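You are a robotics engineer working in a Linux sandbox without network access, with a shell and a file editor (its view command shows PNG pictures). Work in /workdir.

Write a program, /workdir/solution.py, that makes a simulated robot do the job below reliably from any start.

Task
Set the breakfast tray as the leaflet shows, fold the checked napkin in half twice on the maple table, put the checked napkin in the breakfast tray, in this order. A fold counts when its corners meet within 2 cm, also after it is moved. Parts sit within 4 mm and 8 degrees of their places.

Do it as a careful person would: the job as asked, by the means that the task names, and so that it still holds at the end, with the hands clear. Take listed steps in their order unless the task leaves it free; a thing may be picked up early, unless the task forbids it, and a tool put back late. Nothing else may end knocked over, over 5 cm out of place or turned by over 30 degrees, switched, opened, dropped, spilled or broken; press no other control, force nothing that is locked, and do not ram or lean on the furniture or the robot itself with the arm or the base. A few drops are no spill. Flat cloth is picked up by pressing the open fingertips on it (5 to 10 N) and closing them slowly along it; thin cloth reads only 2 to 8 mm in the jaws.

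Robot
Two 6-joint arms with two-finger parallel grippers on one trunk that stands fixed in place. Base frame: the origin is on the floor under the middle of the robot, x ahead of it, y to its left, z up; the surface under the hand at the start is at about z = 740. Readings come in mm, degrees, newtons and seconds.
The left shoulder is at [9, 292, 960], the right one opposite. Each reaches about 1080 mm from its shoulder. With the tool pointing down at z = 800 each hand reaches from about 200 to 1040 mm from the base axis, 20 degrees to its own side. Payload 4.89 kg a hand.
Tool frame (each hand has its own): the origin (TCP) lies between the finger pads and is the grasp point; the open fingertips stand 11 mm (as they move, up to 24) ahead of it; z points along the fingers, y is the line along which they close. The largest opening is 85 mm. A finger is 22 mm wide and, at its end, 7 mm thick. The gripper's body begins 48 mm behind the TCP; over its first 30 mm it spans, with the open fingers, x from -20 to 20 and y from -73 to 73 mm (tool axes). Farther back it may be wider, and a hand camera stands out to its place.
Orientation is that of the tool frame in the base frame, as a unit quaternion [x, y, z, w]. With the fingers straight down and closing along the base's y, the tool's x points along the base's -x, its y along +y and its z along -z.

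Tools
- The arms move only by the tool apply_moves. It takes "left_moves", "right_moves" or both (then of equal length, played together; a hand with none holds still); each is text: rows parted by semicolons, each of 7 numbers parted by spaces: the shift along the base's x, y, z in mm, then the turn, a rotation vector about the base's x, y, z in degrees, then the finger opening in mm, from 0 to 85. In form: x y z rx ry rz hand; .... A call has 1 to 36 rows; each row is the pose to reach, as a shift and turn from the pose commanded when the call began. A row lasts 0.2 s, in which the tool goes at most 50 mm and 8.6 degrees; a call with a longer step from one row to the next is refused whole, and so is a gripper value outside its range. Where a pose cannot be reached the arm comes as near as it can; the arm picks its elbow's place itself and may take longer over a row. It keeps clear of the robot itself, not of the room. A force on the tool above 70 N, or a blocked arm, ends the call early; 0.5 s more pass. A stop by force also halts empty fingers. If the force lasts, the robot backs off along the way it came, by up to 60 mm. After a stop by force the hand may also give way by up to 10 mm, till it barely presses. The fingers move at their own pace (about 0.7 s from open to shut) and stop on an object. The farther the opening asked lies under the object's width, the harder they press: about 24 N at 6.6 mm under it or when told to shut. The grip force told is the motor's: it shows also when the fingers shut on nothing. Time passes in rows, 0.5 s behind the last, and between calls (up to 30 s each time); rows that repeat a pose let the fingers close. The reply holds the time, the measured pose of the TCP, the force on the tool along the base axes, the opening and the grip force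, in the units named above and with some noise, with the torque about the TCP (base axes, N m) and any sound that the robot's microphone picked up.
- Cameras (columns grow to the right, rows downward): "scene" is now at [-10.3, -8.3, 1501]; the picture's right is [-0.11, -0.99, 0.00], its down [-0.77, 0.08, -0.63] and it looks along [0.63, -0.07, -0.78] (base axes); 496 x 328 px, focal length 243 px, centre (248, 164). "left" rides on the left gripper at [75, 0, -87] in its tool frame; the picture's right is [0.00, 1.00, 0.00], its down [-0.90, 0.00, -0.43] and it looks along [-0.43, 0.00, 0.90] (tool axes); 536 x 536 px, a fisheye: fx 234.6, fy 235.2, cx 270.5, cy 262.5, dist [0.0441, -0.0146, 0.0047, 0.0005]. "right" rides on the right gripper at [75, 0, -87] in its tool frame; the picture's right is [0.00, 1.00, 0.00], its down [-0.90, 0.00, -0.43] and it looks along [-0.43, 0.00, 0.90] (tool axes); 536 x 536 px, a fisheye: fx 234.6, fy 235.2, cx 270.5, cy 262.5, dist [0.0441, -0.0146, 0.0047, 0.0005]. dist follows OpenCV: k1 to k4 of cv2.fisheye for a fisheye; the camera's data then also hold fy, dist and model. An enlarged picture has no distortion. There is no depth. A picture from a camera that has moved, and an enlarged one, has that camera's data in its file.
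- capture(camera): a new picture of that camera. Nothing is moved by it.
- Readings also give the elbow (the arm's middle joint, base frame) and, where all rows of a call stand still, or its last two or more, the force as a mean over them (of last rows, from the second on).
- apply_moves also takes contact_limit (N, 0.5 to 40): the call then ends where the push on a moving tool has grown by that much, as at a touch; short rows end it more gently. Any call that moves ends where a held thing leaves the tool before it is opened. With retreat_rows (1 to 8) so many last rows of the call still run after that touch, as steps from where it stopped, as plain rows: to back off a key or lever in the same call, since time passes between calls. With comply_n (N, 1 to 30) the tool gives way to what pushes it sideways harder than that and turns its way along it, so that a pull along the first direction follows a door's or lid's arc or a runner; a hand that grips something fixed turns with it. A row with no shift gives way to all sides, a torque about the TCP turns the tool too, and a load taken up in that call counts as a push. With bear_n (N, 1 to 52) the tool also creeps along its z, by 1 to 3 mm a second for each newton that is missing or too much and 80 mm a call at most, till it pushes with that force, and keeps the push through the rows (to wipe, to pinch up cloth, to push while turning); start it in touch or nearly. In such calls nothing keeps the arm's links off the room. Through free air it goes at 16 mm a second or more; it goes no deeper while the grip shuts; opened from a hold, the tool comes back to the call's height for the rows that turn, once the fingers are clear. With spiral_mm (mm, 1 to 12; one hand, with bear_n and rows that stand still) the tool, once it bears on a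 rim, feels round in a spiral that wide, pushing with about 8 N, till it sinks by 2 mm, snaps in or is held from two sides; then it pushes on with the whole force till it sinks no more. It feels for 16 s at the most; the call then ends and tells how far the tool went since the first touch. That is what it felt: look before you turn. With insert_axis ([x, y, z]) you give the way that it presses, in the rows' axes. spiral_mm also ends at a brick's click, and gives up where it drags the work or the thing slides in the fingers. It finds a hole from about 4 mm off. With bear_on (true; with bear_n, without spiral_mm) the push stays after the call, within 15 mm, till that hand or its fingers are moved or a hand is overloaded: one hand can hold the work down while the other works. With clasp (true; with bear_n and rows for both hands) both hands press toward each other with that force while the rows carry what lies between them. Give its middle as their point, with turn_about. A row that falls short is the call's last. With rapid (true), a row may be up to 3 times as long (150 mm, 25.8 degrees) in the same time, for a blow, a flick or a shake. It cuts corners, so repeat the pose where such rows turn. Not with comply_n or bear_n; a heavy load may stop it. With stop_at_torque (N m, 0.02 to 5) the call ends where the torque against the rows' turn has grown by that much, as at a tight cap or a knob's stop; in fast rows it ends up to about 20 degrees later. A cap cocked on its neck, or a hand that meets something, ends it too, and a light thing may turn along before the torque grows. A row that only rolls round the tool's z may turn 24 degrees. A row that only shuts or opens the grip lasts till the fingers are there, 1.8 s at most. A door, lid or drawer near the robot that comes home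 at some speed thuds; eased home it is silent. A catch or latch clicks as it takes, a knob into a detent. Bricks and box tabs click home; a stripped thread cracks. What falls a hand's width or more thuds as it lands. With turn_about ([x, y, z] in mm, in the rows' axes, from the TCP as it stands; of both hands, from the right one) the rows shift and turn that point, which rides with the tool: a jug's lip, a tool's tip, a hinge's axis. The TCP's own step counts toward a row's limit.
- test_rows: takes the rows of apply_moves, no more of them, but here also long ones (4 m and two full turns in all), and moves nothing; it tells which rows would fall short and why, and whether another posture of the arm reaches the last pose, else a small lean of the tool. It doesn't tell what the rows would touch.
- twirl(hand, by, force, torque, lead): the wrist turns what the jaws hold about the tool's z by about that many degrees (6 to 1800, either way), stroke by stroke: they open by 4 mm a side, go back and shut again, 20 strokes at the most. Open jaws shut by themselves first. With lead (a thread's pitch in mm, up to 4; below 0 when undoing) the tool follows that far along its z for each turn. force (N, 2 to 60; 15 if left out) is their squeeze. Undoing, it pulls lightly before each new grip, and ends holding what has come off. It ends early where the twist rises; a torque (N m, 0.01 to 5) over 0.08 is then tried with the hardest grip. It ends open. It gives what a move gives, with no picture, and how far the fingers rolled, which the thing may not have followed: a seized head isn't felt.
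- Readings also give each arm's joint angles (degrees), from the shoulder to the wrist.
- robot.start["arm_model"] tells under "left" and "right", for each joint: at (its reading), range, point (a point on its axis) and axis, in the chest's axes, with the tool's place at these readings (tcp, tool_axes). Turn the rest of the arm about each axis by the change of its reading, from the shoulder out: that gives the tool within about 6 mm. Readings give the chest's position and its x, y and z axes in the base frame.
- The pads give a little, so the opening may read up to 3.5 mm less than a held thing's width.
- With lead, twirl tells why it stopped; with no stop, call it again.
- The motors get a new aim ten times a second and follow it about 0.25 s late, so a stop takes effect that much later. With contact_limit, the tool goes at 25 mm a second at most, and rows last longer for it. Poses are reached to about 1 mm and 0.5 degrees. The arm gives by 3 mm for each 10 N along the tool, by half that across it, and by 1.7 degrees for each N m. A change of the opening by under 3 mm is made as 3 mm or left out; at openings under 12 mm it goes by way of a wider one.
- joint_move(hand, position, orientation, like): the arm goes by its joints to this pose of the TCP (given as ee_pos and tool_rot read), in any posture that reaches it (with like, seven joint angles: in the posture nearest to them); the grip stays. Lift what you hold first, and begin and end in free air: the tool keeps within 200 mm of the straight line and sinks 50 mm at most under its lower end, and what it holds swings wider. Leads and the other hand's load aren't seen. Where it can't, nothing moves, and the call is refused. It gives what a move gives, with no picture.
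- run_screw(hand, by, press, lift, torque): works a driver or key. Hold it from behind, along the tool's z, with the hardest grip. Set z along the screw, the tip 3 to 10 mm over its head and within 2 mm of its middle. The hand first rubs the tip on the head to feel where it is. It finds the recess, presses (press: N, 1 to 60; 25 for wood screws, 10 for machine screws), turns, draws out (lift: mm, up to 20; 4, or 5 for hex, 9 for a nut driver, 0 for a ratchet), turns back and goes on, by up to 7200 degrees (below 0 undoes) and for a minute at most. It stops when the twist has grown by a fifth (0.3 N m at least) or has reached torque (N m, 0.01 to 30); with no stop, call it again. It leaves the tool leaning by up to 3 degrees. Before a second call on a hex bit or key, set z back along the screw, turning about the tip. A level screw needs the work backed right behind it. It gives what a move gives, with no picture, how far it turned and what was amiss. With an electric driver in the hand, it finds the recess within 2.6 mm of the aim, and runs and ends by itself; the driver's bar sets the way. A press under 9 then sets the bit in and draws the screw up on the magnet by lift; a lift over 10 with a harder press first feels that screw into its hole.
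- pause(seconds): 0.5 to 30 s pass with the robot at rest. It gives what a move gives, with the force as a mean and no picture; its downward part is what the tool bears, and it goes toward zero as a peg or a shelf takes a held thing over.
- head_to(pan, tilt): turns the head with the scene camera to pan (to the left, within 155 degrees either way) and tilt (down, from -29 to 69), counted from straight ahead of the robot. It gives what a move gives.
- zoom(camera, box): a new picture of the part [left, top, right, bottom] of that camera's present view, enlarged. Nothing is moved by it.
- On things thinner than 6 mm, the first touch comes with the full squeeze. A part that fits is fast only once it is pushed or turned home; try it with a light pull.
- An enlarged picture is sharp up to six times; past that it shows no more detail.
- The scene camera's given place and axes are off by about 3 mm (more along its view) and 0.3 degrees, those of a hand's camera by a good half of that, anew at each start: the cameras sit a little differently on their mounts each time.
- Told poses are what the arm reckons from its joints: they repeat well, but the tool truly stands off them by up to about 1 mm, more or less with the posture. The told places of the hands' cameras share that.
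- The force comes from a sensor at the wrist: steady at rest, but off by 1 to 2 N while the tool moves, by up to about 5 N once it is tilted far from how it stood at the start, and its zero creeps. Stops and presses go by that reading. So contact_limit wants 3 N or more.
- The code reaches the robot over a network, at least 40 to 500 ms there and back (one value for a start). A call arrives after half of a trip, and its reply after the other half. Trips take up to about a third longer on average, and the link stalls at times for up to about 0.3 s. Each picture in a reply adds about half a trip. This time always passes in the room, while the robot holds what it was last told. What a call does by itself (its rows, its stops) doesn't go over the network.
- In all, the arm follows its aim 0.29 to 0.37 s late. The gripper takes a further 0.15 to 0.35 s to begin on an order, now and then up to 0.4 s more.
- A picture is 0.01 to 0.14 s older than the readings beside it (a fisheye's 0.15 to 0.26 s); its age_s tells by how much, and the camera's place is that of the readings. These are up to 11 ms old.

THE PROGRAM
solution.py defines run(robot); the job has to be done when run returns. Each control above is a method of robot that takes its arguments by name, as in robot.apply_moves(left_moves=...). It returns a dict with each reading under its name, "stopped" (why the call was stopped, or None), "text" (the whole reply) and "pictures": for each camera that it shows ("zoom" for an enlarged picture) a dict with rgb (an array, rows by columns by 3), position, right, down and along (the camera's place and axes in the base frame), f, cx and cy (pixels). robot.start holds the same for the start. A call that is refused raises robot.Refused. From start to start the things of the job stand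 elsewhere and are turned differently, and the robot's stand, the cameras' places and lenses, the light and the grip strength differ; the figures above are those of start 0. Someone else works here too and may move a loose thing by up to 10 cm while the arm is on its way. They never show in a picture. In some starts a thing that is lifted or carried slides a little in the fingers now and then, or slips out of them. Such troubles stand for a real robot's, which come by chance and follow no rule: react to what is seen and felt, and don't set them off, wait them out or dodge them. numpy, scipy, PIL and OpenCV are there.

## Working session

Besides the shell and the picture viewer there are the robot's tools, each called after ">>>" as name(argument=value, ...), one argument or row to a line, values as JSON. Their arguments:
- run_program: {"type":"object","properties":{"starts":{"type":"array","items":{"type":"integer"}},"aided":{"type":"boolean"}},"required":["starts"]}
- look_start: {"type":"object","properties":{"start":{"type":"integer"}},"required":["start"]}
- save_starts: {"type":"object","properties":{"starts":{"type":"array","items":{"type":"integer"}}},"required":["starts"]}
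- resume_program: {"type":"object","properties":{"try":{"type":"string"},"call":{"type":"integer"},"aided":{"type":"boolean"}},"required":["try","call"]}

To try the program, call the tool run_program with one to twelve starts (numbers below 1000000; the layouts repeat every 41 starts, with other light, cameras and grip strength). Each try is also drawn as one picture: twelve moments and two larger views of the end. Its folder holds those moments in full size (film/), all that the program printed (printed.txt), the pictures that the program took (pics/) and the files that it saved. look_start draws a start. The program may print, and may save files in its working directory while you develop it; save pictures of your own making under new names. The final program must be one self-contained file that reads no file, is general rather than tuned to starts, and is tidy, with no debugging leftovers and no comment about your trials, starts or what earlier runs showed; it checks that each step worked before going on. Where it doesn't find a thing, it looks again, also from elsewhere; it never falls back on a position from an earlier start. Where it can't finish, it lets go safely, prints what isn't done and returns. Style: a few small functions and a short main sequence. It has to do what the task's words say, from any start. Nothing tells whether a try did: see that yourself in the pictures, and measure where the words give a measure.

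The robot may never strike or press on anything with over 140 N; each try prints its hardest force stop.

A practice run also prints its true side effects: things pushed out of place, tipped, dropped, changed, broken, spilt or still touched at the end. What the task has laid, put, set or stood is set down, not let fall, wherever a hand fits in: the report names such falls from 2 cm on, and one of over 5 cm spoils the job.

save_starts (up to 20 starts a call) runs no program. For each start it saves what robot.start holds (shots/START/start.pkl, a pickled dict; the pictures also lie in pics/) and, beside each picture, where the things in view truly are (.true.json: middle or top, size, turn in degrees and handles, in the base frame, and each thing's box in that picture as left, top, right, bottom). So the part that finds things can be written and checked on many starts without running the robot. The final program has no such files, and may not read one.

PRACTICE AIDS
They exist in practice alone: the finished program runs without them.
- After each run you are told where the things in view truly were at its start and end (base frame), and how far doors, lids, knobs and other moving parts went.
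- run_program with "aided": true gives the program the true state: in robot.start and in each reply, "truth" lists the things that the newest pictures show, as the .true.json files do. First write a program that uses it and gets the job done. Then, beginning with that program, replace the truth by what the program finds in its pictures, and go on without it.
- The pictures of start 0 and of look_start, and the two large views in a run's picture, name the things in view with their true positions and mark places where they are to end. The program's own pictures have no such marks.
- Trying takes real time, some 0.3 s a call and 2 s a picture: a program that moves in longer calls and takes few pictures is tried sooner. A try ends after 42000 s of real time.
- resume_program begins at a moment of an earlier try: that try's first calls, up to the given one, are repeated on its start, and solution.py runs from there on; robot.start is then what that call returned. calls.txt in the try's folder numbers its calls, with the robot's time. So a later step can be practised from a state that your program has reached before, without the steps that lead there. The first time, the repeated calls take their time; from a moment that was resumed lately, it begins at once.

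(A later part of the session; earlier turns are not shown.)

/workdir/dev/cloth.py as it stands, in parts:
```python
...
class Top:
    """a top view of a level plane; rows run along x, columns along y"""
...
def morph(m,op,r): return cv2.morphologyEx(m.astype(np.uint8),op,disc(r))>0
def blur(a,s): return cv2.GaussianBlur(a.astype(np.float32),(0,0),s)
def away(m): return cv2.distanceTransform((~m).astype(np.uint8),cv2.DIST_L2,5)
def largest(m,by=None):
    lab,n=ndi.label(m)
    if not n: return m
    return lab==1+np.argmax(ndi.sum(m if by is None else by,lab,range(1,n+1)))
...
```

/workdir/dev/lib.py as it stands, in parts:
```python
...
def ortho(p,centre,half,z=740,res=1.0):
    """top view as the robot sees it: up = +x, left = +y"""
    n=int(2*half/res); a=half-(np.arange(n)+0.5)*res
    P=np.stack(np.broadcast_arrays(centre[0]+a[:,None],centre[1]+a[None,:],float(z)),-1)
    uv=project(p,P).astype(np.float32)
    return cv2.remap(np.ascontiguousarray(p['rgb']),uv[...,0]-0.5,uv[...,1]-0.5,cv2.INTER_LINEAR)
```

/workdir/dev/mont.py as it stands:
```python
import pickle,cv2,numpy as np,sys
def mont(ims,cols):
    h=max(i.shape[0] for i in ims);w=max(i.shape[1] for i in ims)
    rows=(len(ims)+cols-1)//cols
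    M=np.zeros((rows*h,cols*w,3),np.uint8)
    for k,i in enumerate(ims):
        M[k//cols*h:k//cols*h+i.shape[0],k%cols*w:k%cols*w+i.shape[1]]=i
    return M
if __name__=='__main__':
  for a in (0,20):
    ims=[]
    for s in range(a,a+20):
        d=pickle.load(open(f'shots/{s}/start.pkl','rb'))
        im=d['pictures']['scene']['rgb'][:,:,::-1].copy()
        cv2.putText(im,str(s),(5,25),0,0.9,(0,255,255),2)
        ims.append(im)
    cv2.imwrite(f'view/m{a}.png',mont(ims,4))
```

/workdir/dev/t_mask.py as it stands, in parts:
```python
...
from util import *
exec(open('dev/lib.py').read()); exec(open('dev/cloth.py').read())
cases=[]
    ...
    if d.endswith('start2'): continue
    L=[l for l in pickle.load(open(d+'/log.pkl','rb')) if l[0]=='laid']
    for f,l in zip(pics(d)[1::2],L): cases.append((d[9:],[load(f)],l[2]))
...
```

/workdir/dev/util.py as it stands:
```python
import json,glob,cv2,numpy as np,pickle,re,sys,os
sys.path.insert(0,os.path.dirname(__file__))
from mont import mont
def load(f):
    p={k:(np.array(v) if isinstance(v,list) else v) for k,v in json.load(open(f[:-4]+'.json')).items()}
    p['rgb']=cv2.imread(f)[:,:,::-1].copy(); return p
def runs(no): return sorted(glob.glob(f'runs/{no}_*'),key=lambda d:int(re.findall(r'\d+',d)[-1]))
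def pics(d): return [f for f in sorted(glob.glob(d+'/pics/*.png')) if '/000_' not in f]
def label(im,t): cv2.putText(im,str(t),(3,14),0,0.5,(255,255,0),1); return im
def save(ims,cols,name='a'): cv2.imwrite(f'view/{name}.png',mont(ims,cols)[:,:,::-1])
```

View /workdir/view/a.png

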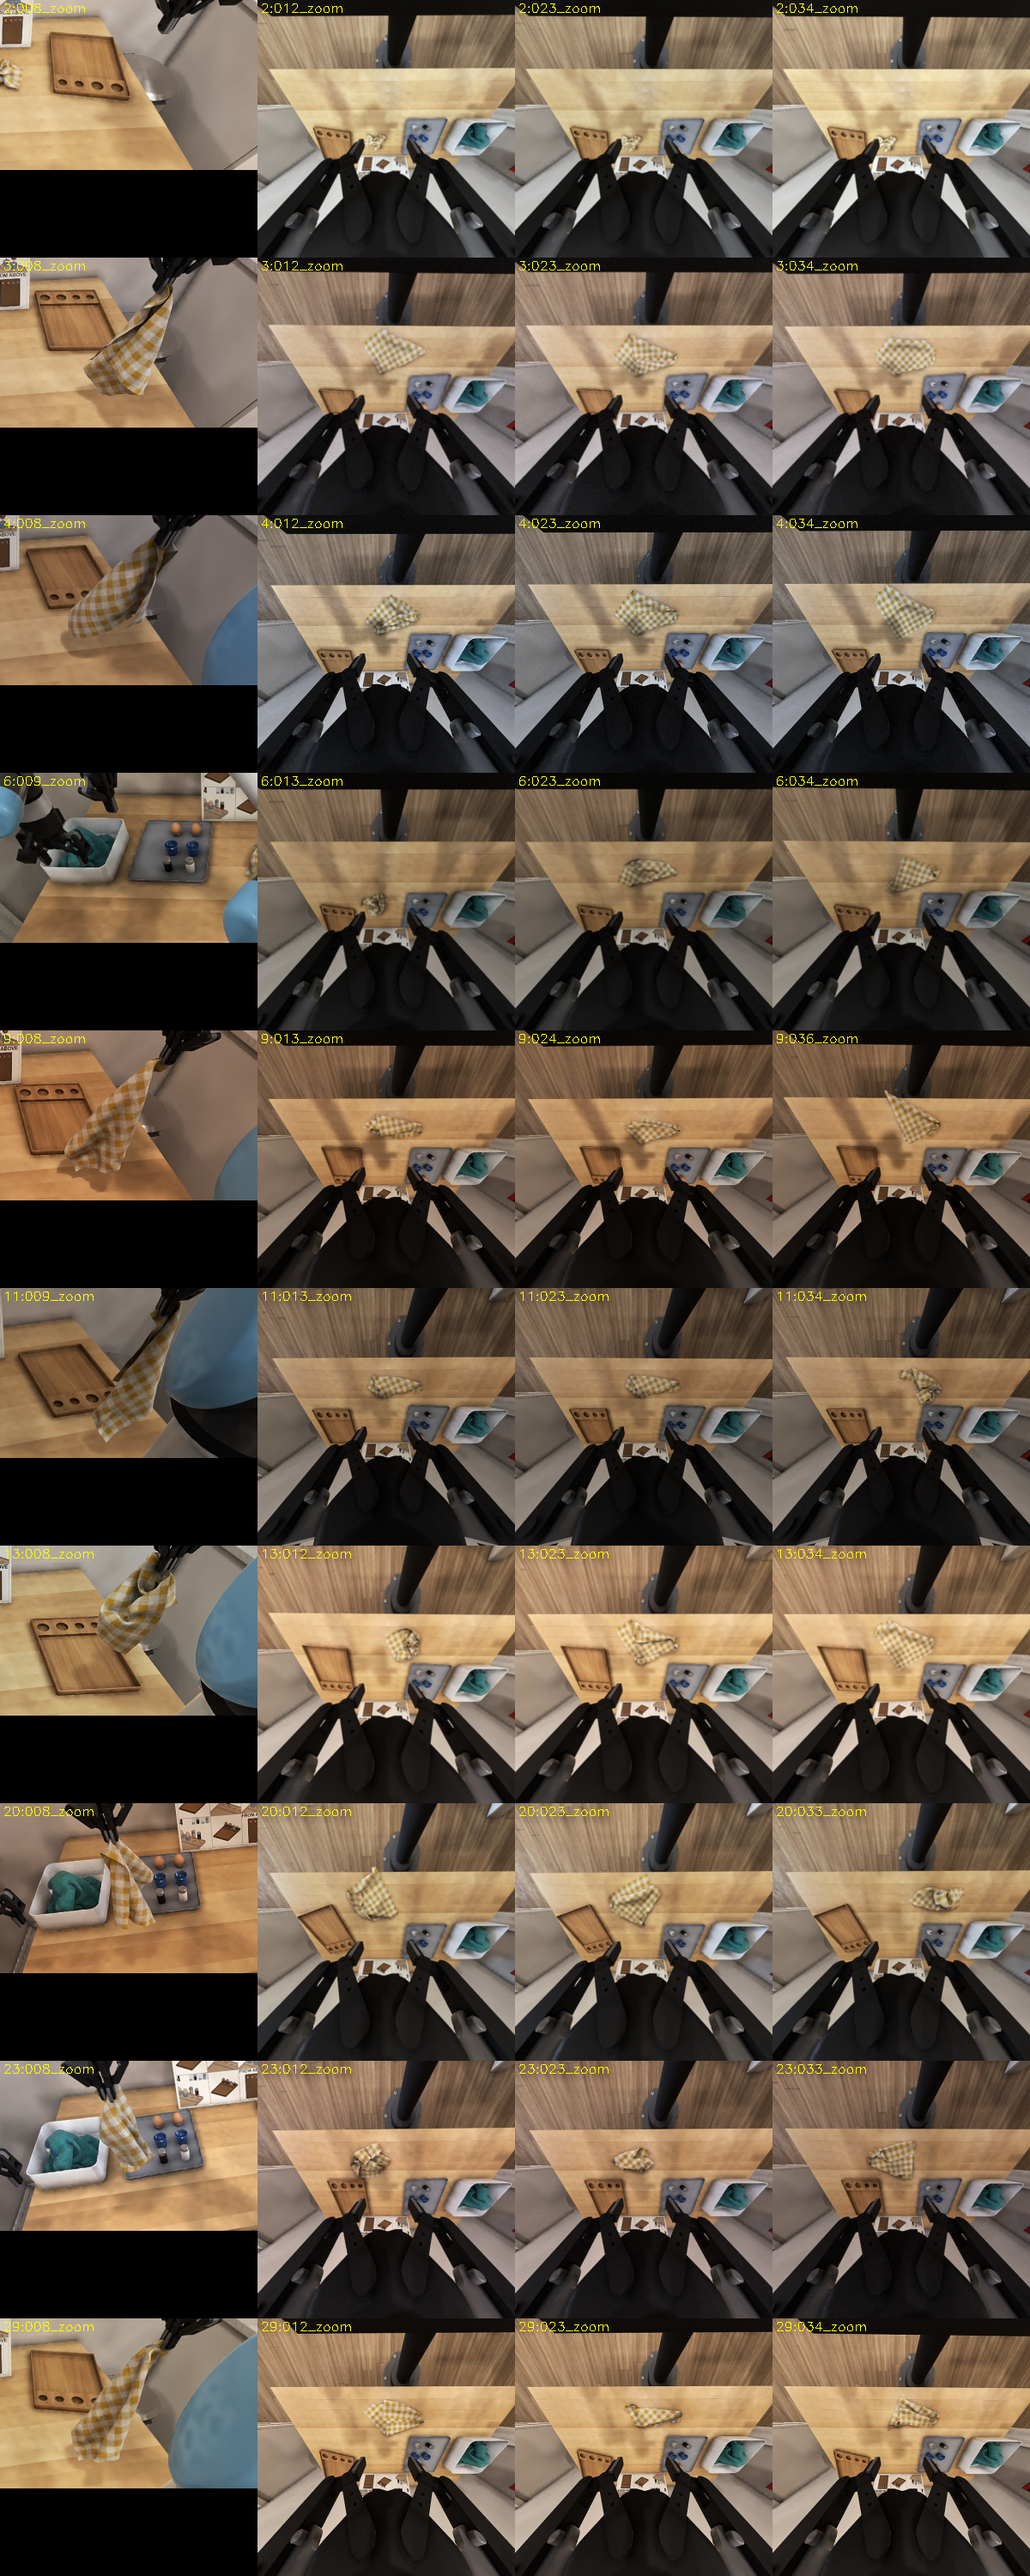

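```bash
cd /workdir; cat > dev/t_col.py <<'E'
import sys; sys.path.insert(0,'dev')
from util import *
exec(open('dev/lib.py').read()); exec(open('dev/cloth.py').read())
ims=[]
for d in runs('006'):
    if not d.endswith(('t9','t13','t29','t20','t4','t6')): continue
    L=[l for l in pickle.load(open(d+'/log.pkl','rb')) if l[0]=='laid']
    f=pics(d)[3]; top=Top([load(f)],L[1][2]['centre'],190)
    c=np.log(blur(top.rgb,1)+3); a=c[...,0]-c[...,1]; b=c[...,1]-c[...,2]; Lm=c[...,1]
    a0,b0=np.median(a),np.median(b)
    g=lambda x:np.repeat(np.clip(x,0,255).astype(np.uint8)[::-1,::-1,None],3,2)
    def sc(x,y,rx,ry):
        H=np.histogram2d(y.ravel(),x.ravel(),380,[ry,rx])[0]; return g(np.log1p(blur(H,1))*70)[:,::-1]
    ims+=[top.rgb.astype(np.uint8)[::-1,::-1].copy(),g(128+(a-a0)*700),g(128+(b-b0)*300),sc(b-b0,a-a0,[-.6,.8],[-.3,.2]),sc(Lm,a-a0,[3.5,5.6],[-.3,.2]),sc(Lm,b-b0,[3.5,5.6],[-.6,.8])]
    print(d,a0,b0,np.median(top.rgb.reshape(-1,3),0))
save([cv2.resize(i,(300,300),interpolation=cv2.INTER_AREA) for i in ims],6)
E
python dev/t_col.py
```

```text
runs/006_start4 0.11136222 0.21779823 [160. 143. 115.]
runs/006_start6 0.18886304 0.33032298 [141. 117.  83.]
runs/006_start9 0.24937415 0.3857696 [176. 136.  92.]
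runs/006_start13 0.18823862 0.32323217 [207. 168. 117.]
runs/006_start20 0.18260598 0.3491311 [185. 152. 105.]
runs/006_start29 0.19758391 0.34447885 [196. 157. 106.]
```

View /workdir/view/a.png

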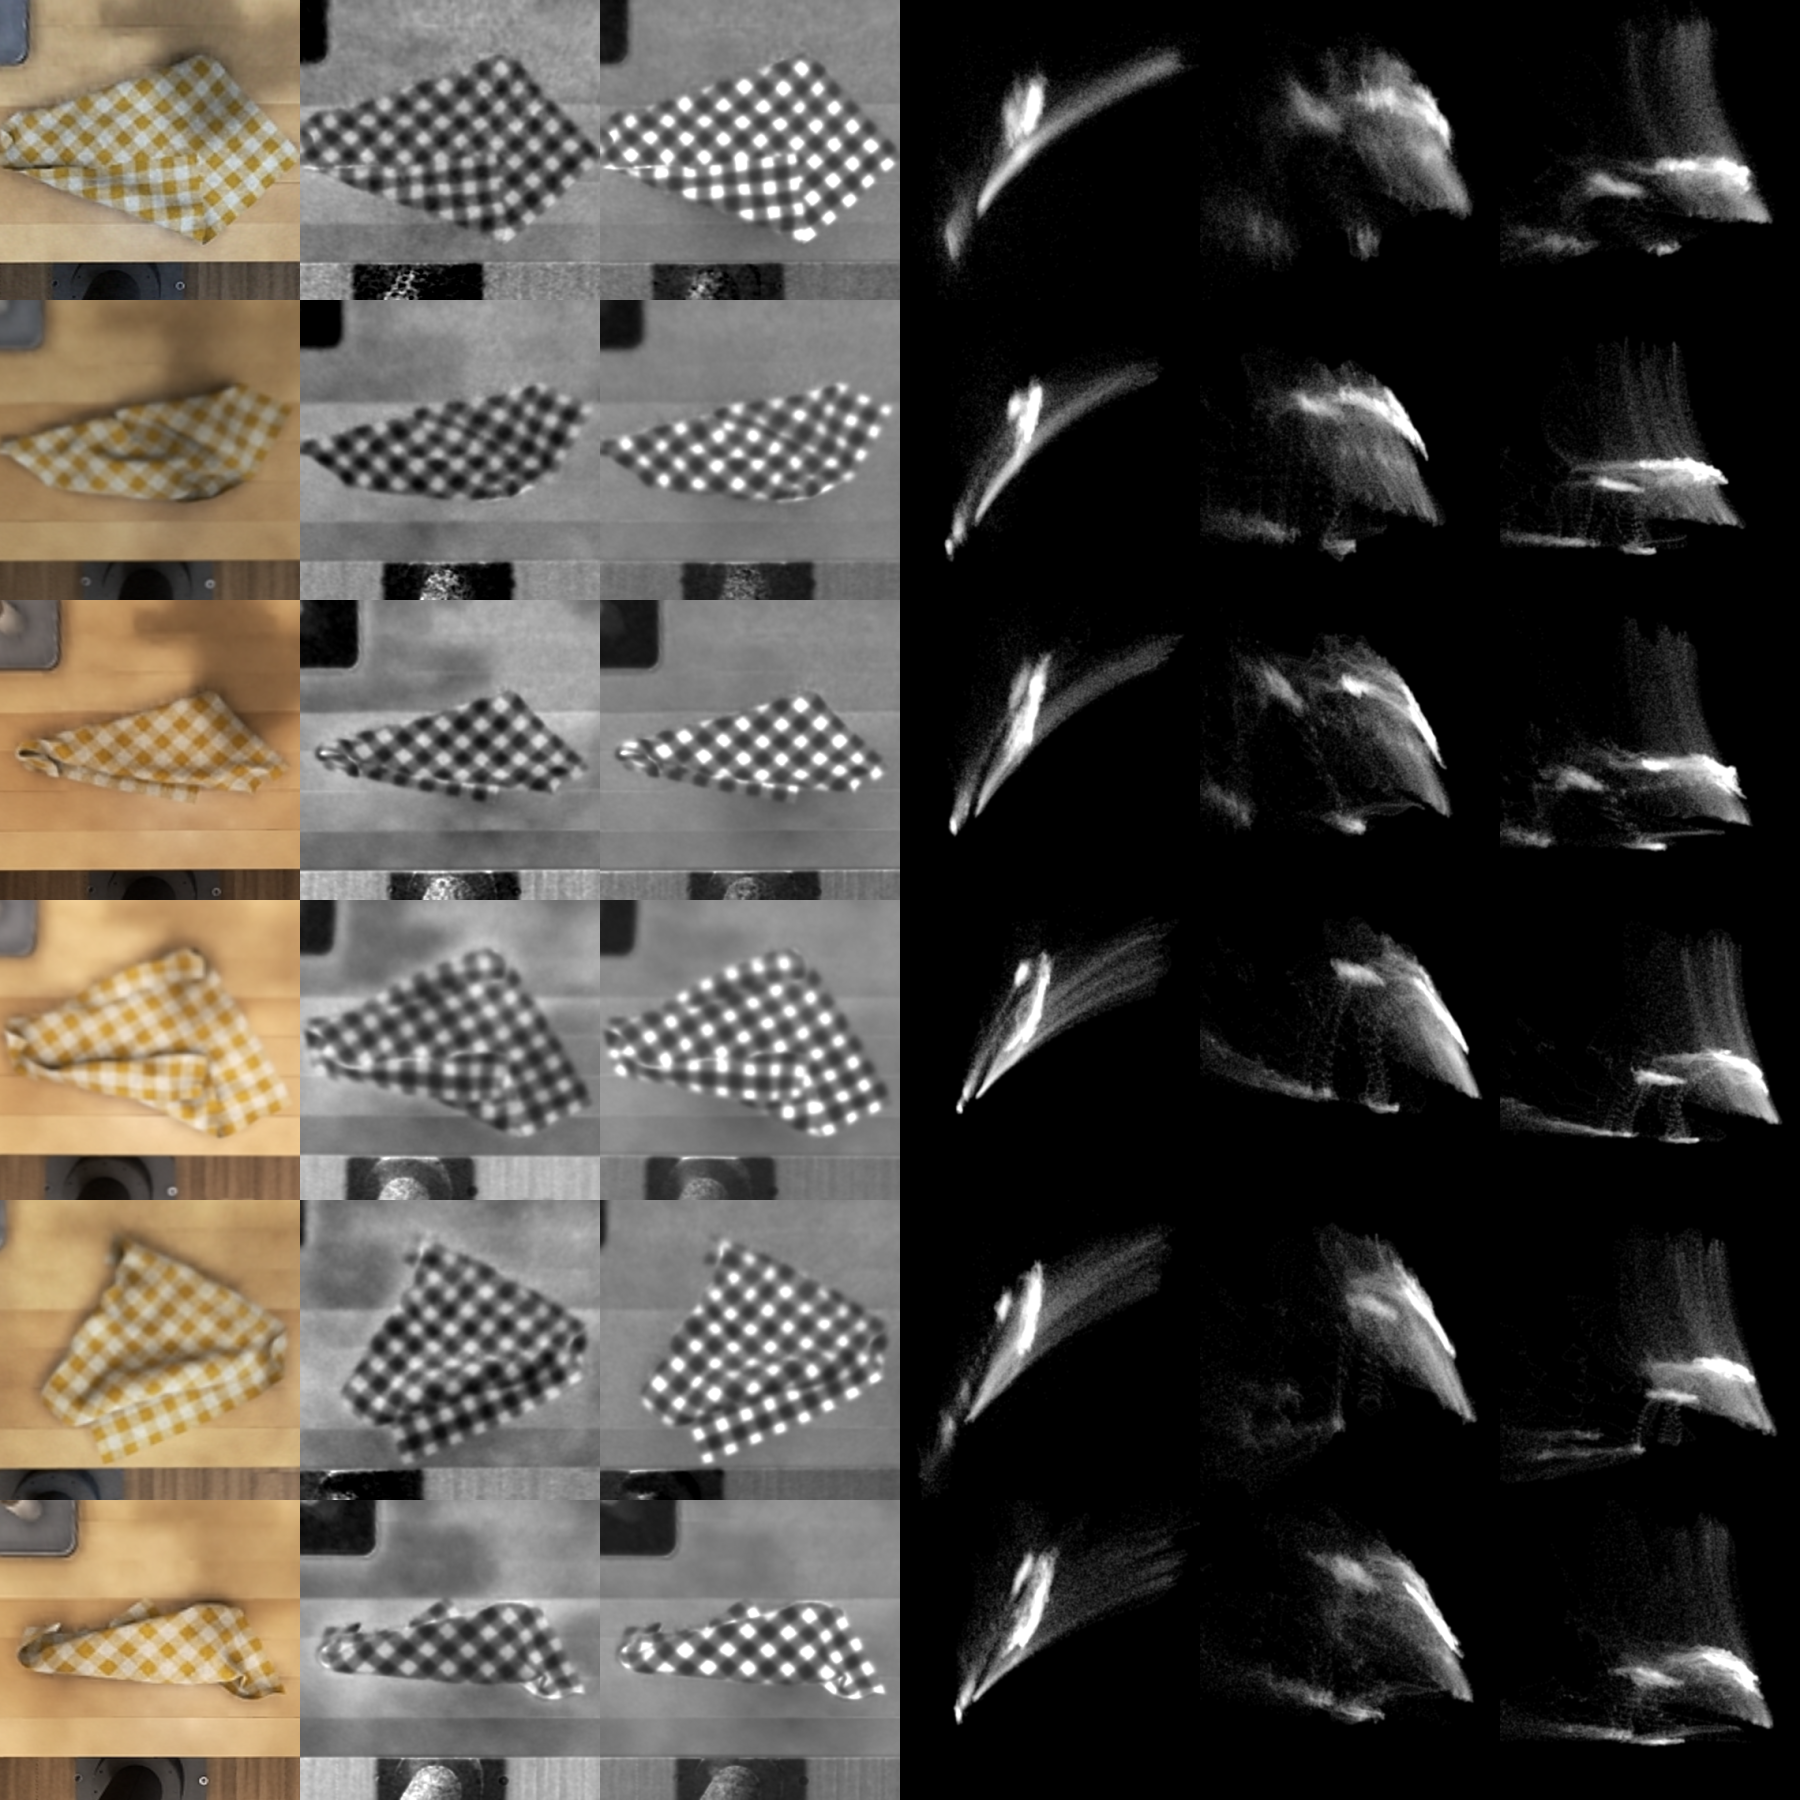

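```bash
cd /workdir; cat > dev/t_col2.py <<'E'
import sys; sys.path.insert(0,'dev')
from util import *
from scipy.optimize import minimize
exec(open('dev/lib.py').read()); exec(open('dev/cloth.py').read())
D=[]
for d in runs('006'):
    L=[l for l in pickle.load(open(d+'/log.pkl','rb')) if l[0]=='laid']
    if d.endswith('start2'): continue
    f=pics(d)[3]; top=Top([load(f)],L[1][2]['centre'],190)
    c=blur(top.rgb,1); l=np.log(c+3); b=l[...,1]-l[...,2]; b0=np.median(b)
    y=morph(b>b0+0.2,cv2.MORPH_OPEN,2); y&=largest(away(y)<22,y); m=morph(morph(y,cv2.MORPH_CLOSE,25),cv2.MORPH_ERODE,4)
    D.append((c[m][::7],top))
def lin(c,p):
    y=np.clip(c/255,0.01,0.985); return np.log(y)-p[0]*np.log(1-y**p[1])
def cost(p):
    t=0
    for c,_ in D:
        l=lin(c,p); a=l[:,0]-l[:,1]; b=l[:,1]-l[:,2]
        r=a-np.polyval(np.polyfit(b,a,2),b); t+=np.abs(r).mean()/b.std()
    return t/len(D)
print(cost([0,2])); r=minimize(cost,[0.3,3],method='Nelder-Mead'); print(r.x,r.fun)
for p in ([.3,2],[.45,2.2],[.25,4],[.5,3]): print(p,cost(p))
ims=[]
for c,top in D[1:]:
    l=lin(blur(top.rgb,1),r.x); a=l[...,0]-l[...,1]; b=l[...,1]-l[...,2]
    lc=lin(c,r.x); pf=np.polyfit(lc[:,1]-lc[:,2],lc[:,0]-lc[:,1],2); off=a-np.polyval(pf,b)
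    a0,b0=np.median(a),np.median(b); print(round(a0,3),round(b0,3),np.polyfit(lc[:,1]-lc[:,2]-b0,lc[:,0]-lc[:,1]-a0,2).round(3),np.percentile(lc[:,1]-lc[:,2]-b0,[5,50,95]).round(2))
    g=lambda x:np.repeat(np.clip(x,0,255).astype(np.uint8)[::-1,::-1,None],3,2)
    def sc(x,y,rx,ry):
        H=np.histogram2d(y.ravel(),x.ravel(),380,[ry,rx])[0]; return g(np.log1p(blur(H,1))*70)[:,::-1]
    ims+=[g(60+off*1500),sc(b-b0,a-a0,[-.6,.9],[-.3,.3])]
save([cv2.resize(i,(300,300),interpolation=cv2.INTER_AREA) for i in ims],4)
E
python dev/t_col2.py
```

```text
0.05234988546805533
[0.17217469 3.93821512] 0.0417679153052507
[0.3, 2] 0.04986644495686703
[0.45, 2.2] 0.06718224225086439
[0.25, 4] 0.04406927756206728
[0.5, 3] 0.07381191941662602
0.132 0.24 [-0.231  0.368 -0.059] [-0.22 -0.01  0.63]
0.207 0.35 [-0.299  0.385 -0.052] [-0.22 -0.04  0.46]
0.297 0.415 [-0.249  0.378 -0.051] [-0.22 -0.02  0.59]
0.243 0.37 [-0.205  0.36  -0.065] [-0.23 -0.02  0.62]
0.28 0.377 [-0.218  0.332 -0.056] [-0.21 -0.03  0.49]
0.221 0.383 [-0.325  0.409 -0.039] [-0.23 -0.04  0.48]
0.287 0.345 [-0.225  0.363 -0.065] [-0.23 -0.03  0.6 ]
0.263 0.385 [-0.167  0.307 -0.055] [-0.22 -0.02  0.63]
```

View /workdir/view/a.png

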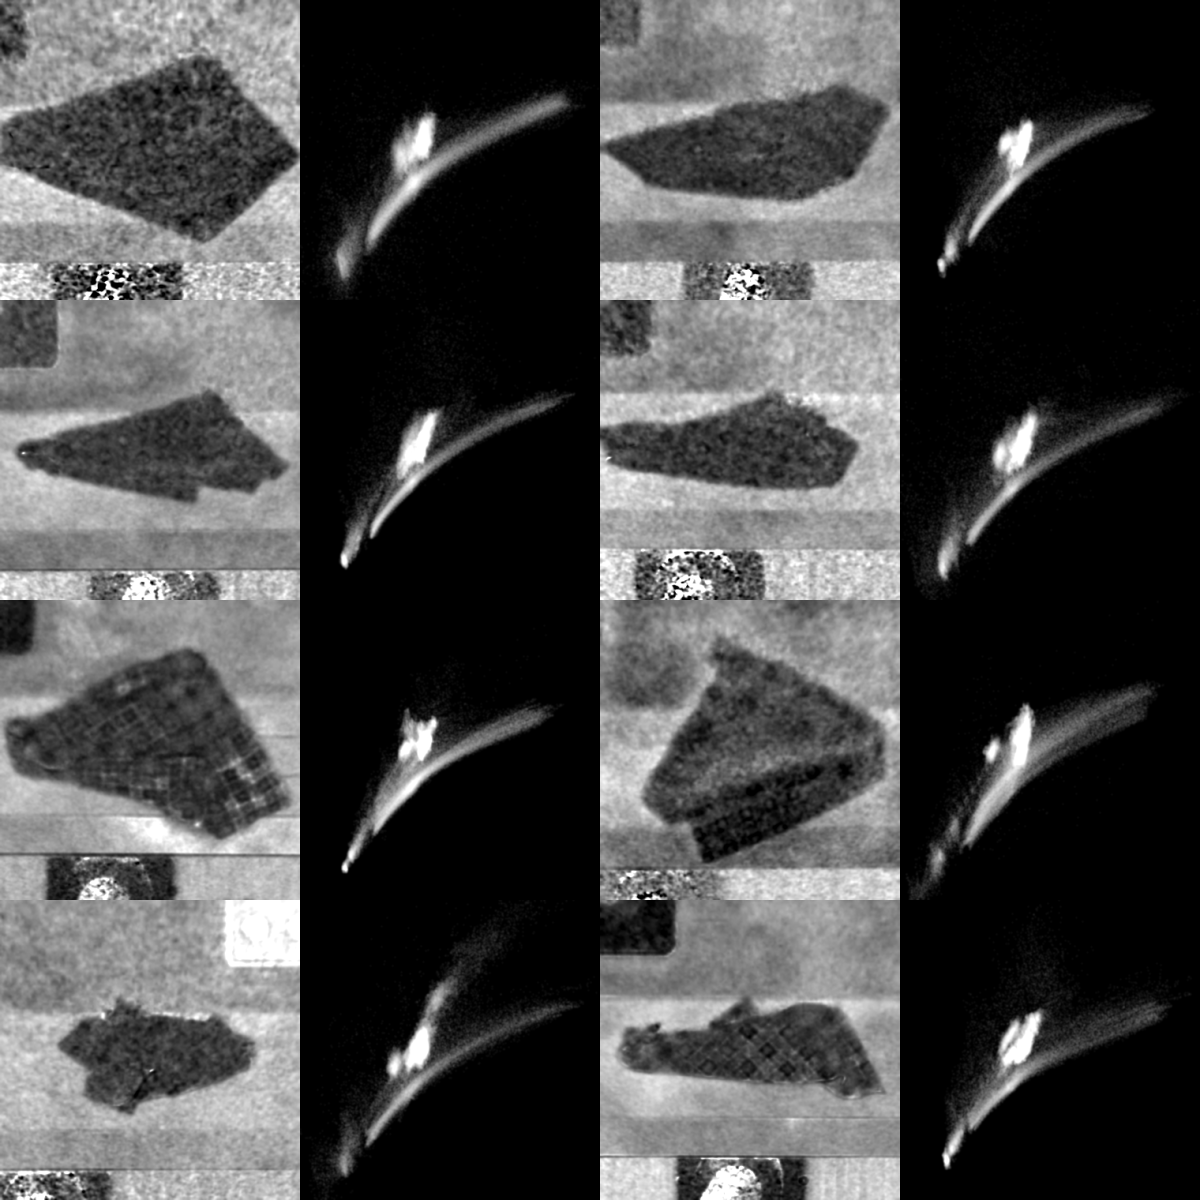

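```bash
cd /workdir; cat > dev/t_lay.py <<'E'
import sys; sys.path.insert(0,'dev')
from util import *
exec(open('dev/lib.py').read())
ims=[]
for s in range(0,40):
    st=pickle.load(open(f'shots/{s}/start.pkl','rb')); T=json.load(open(f'shots/{s}/pics/000_scene.true.json'))['things']
    im=ortho(st['pictures']['scene'],(750,-100),700,res=4.5)[55:255].copy()
    ims.append(label(im,s))
save(ims,6)
E
python dev/t_lay.py
```

```text
(no output)
```

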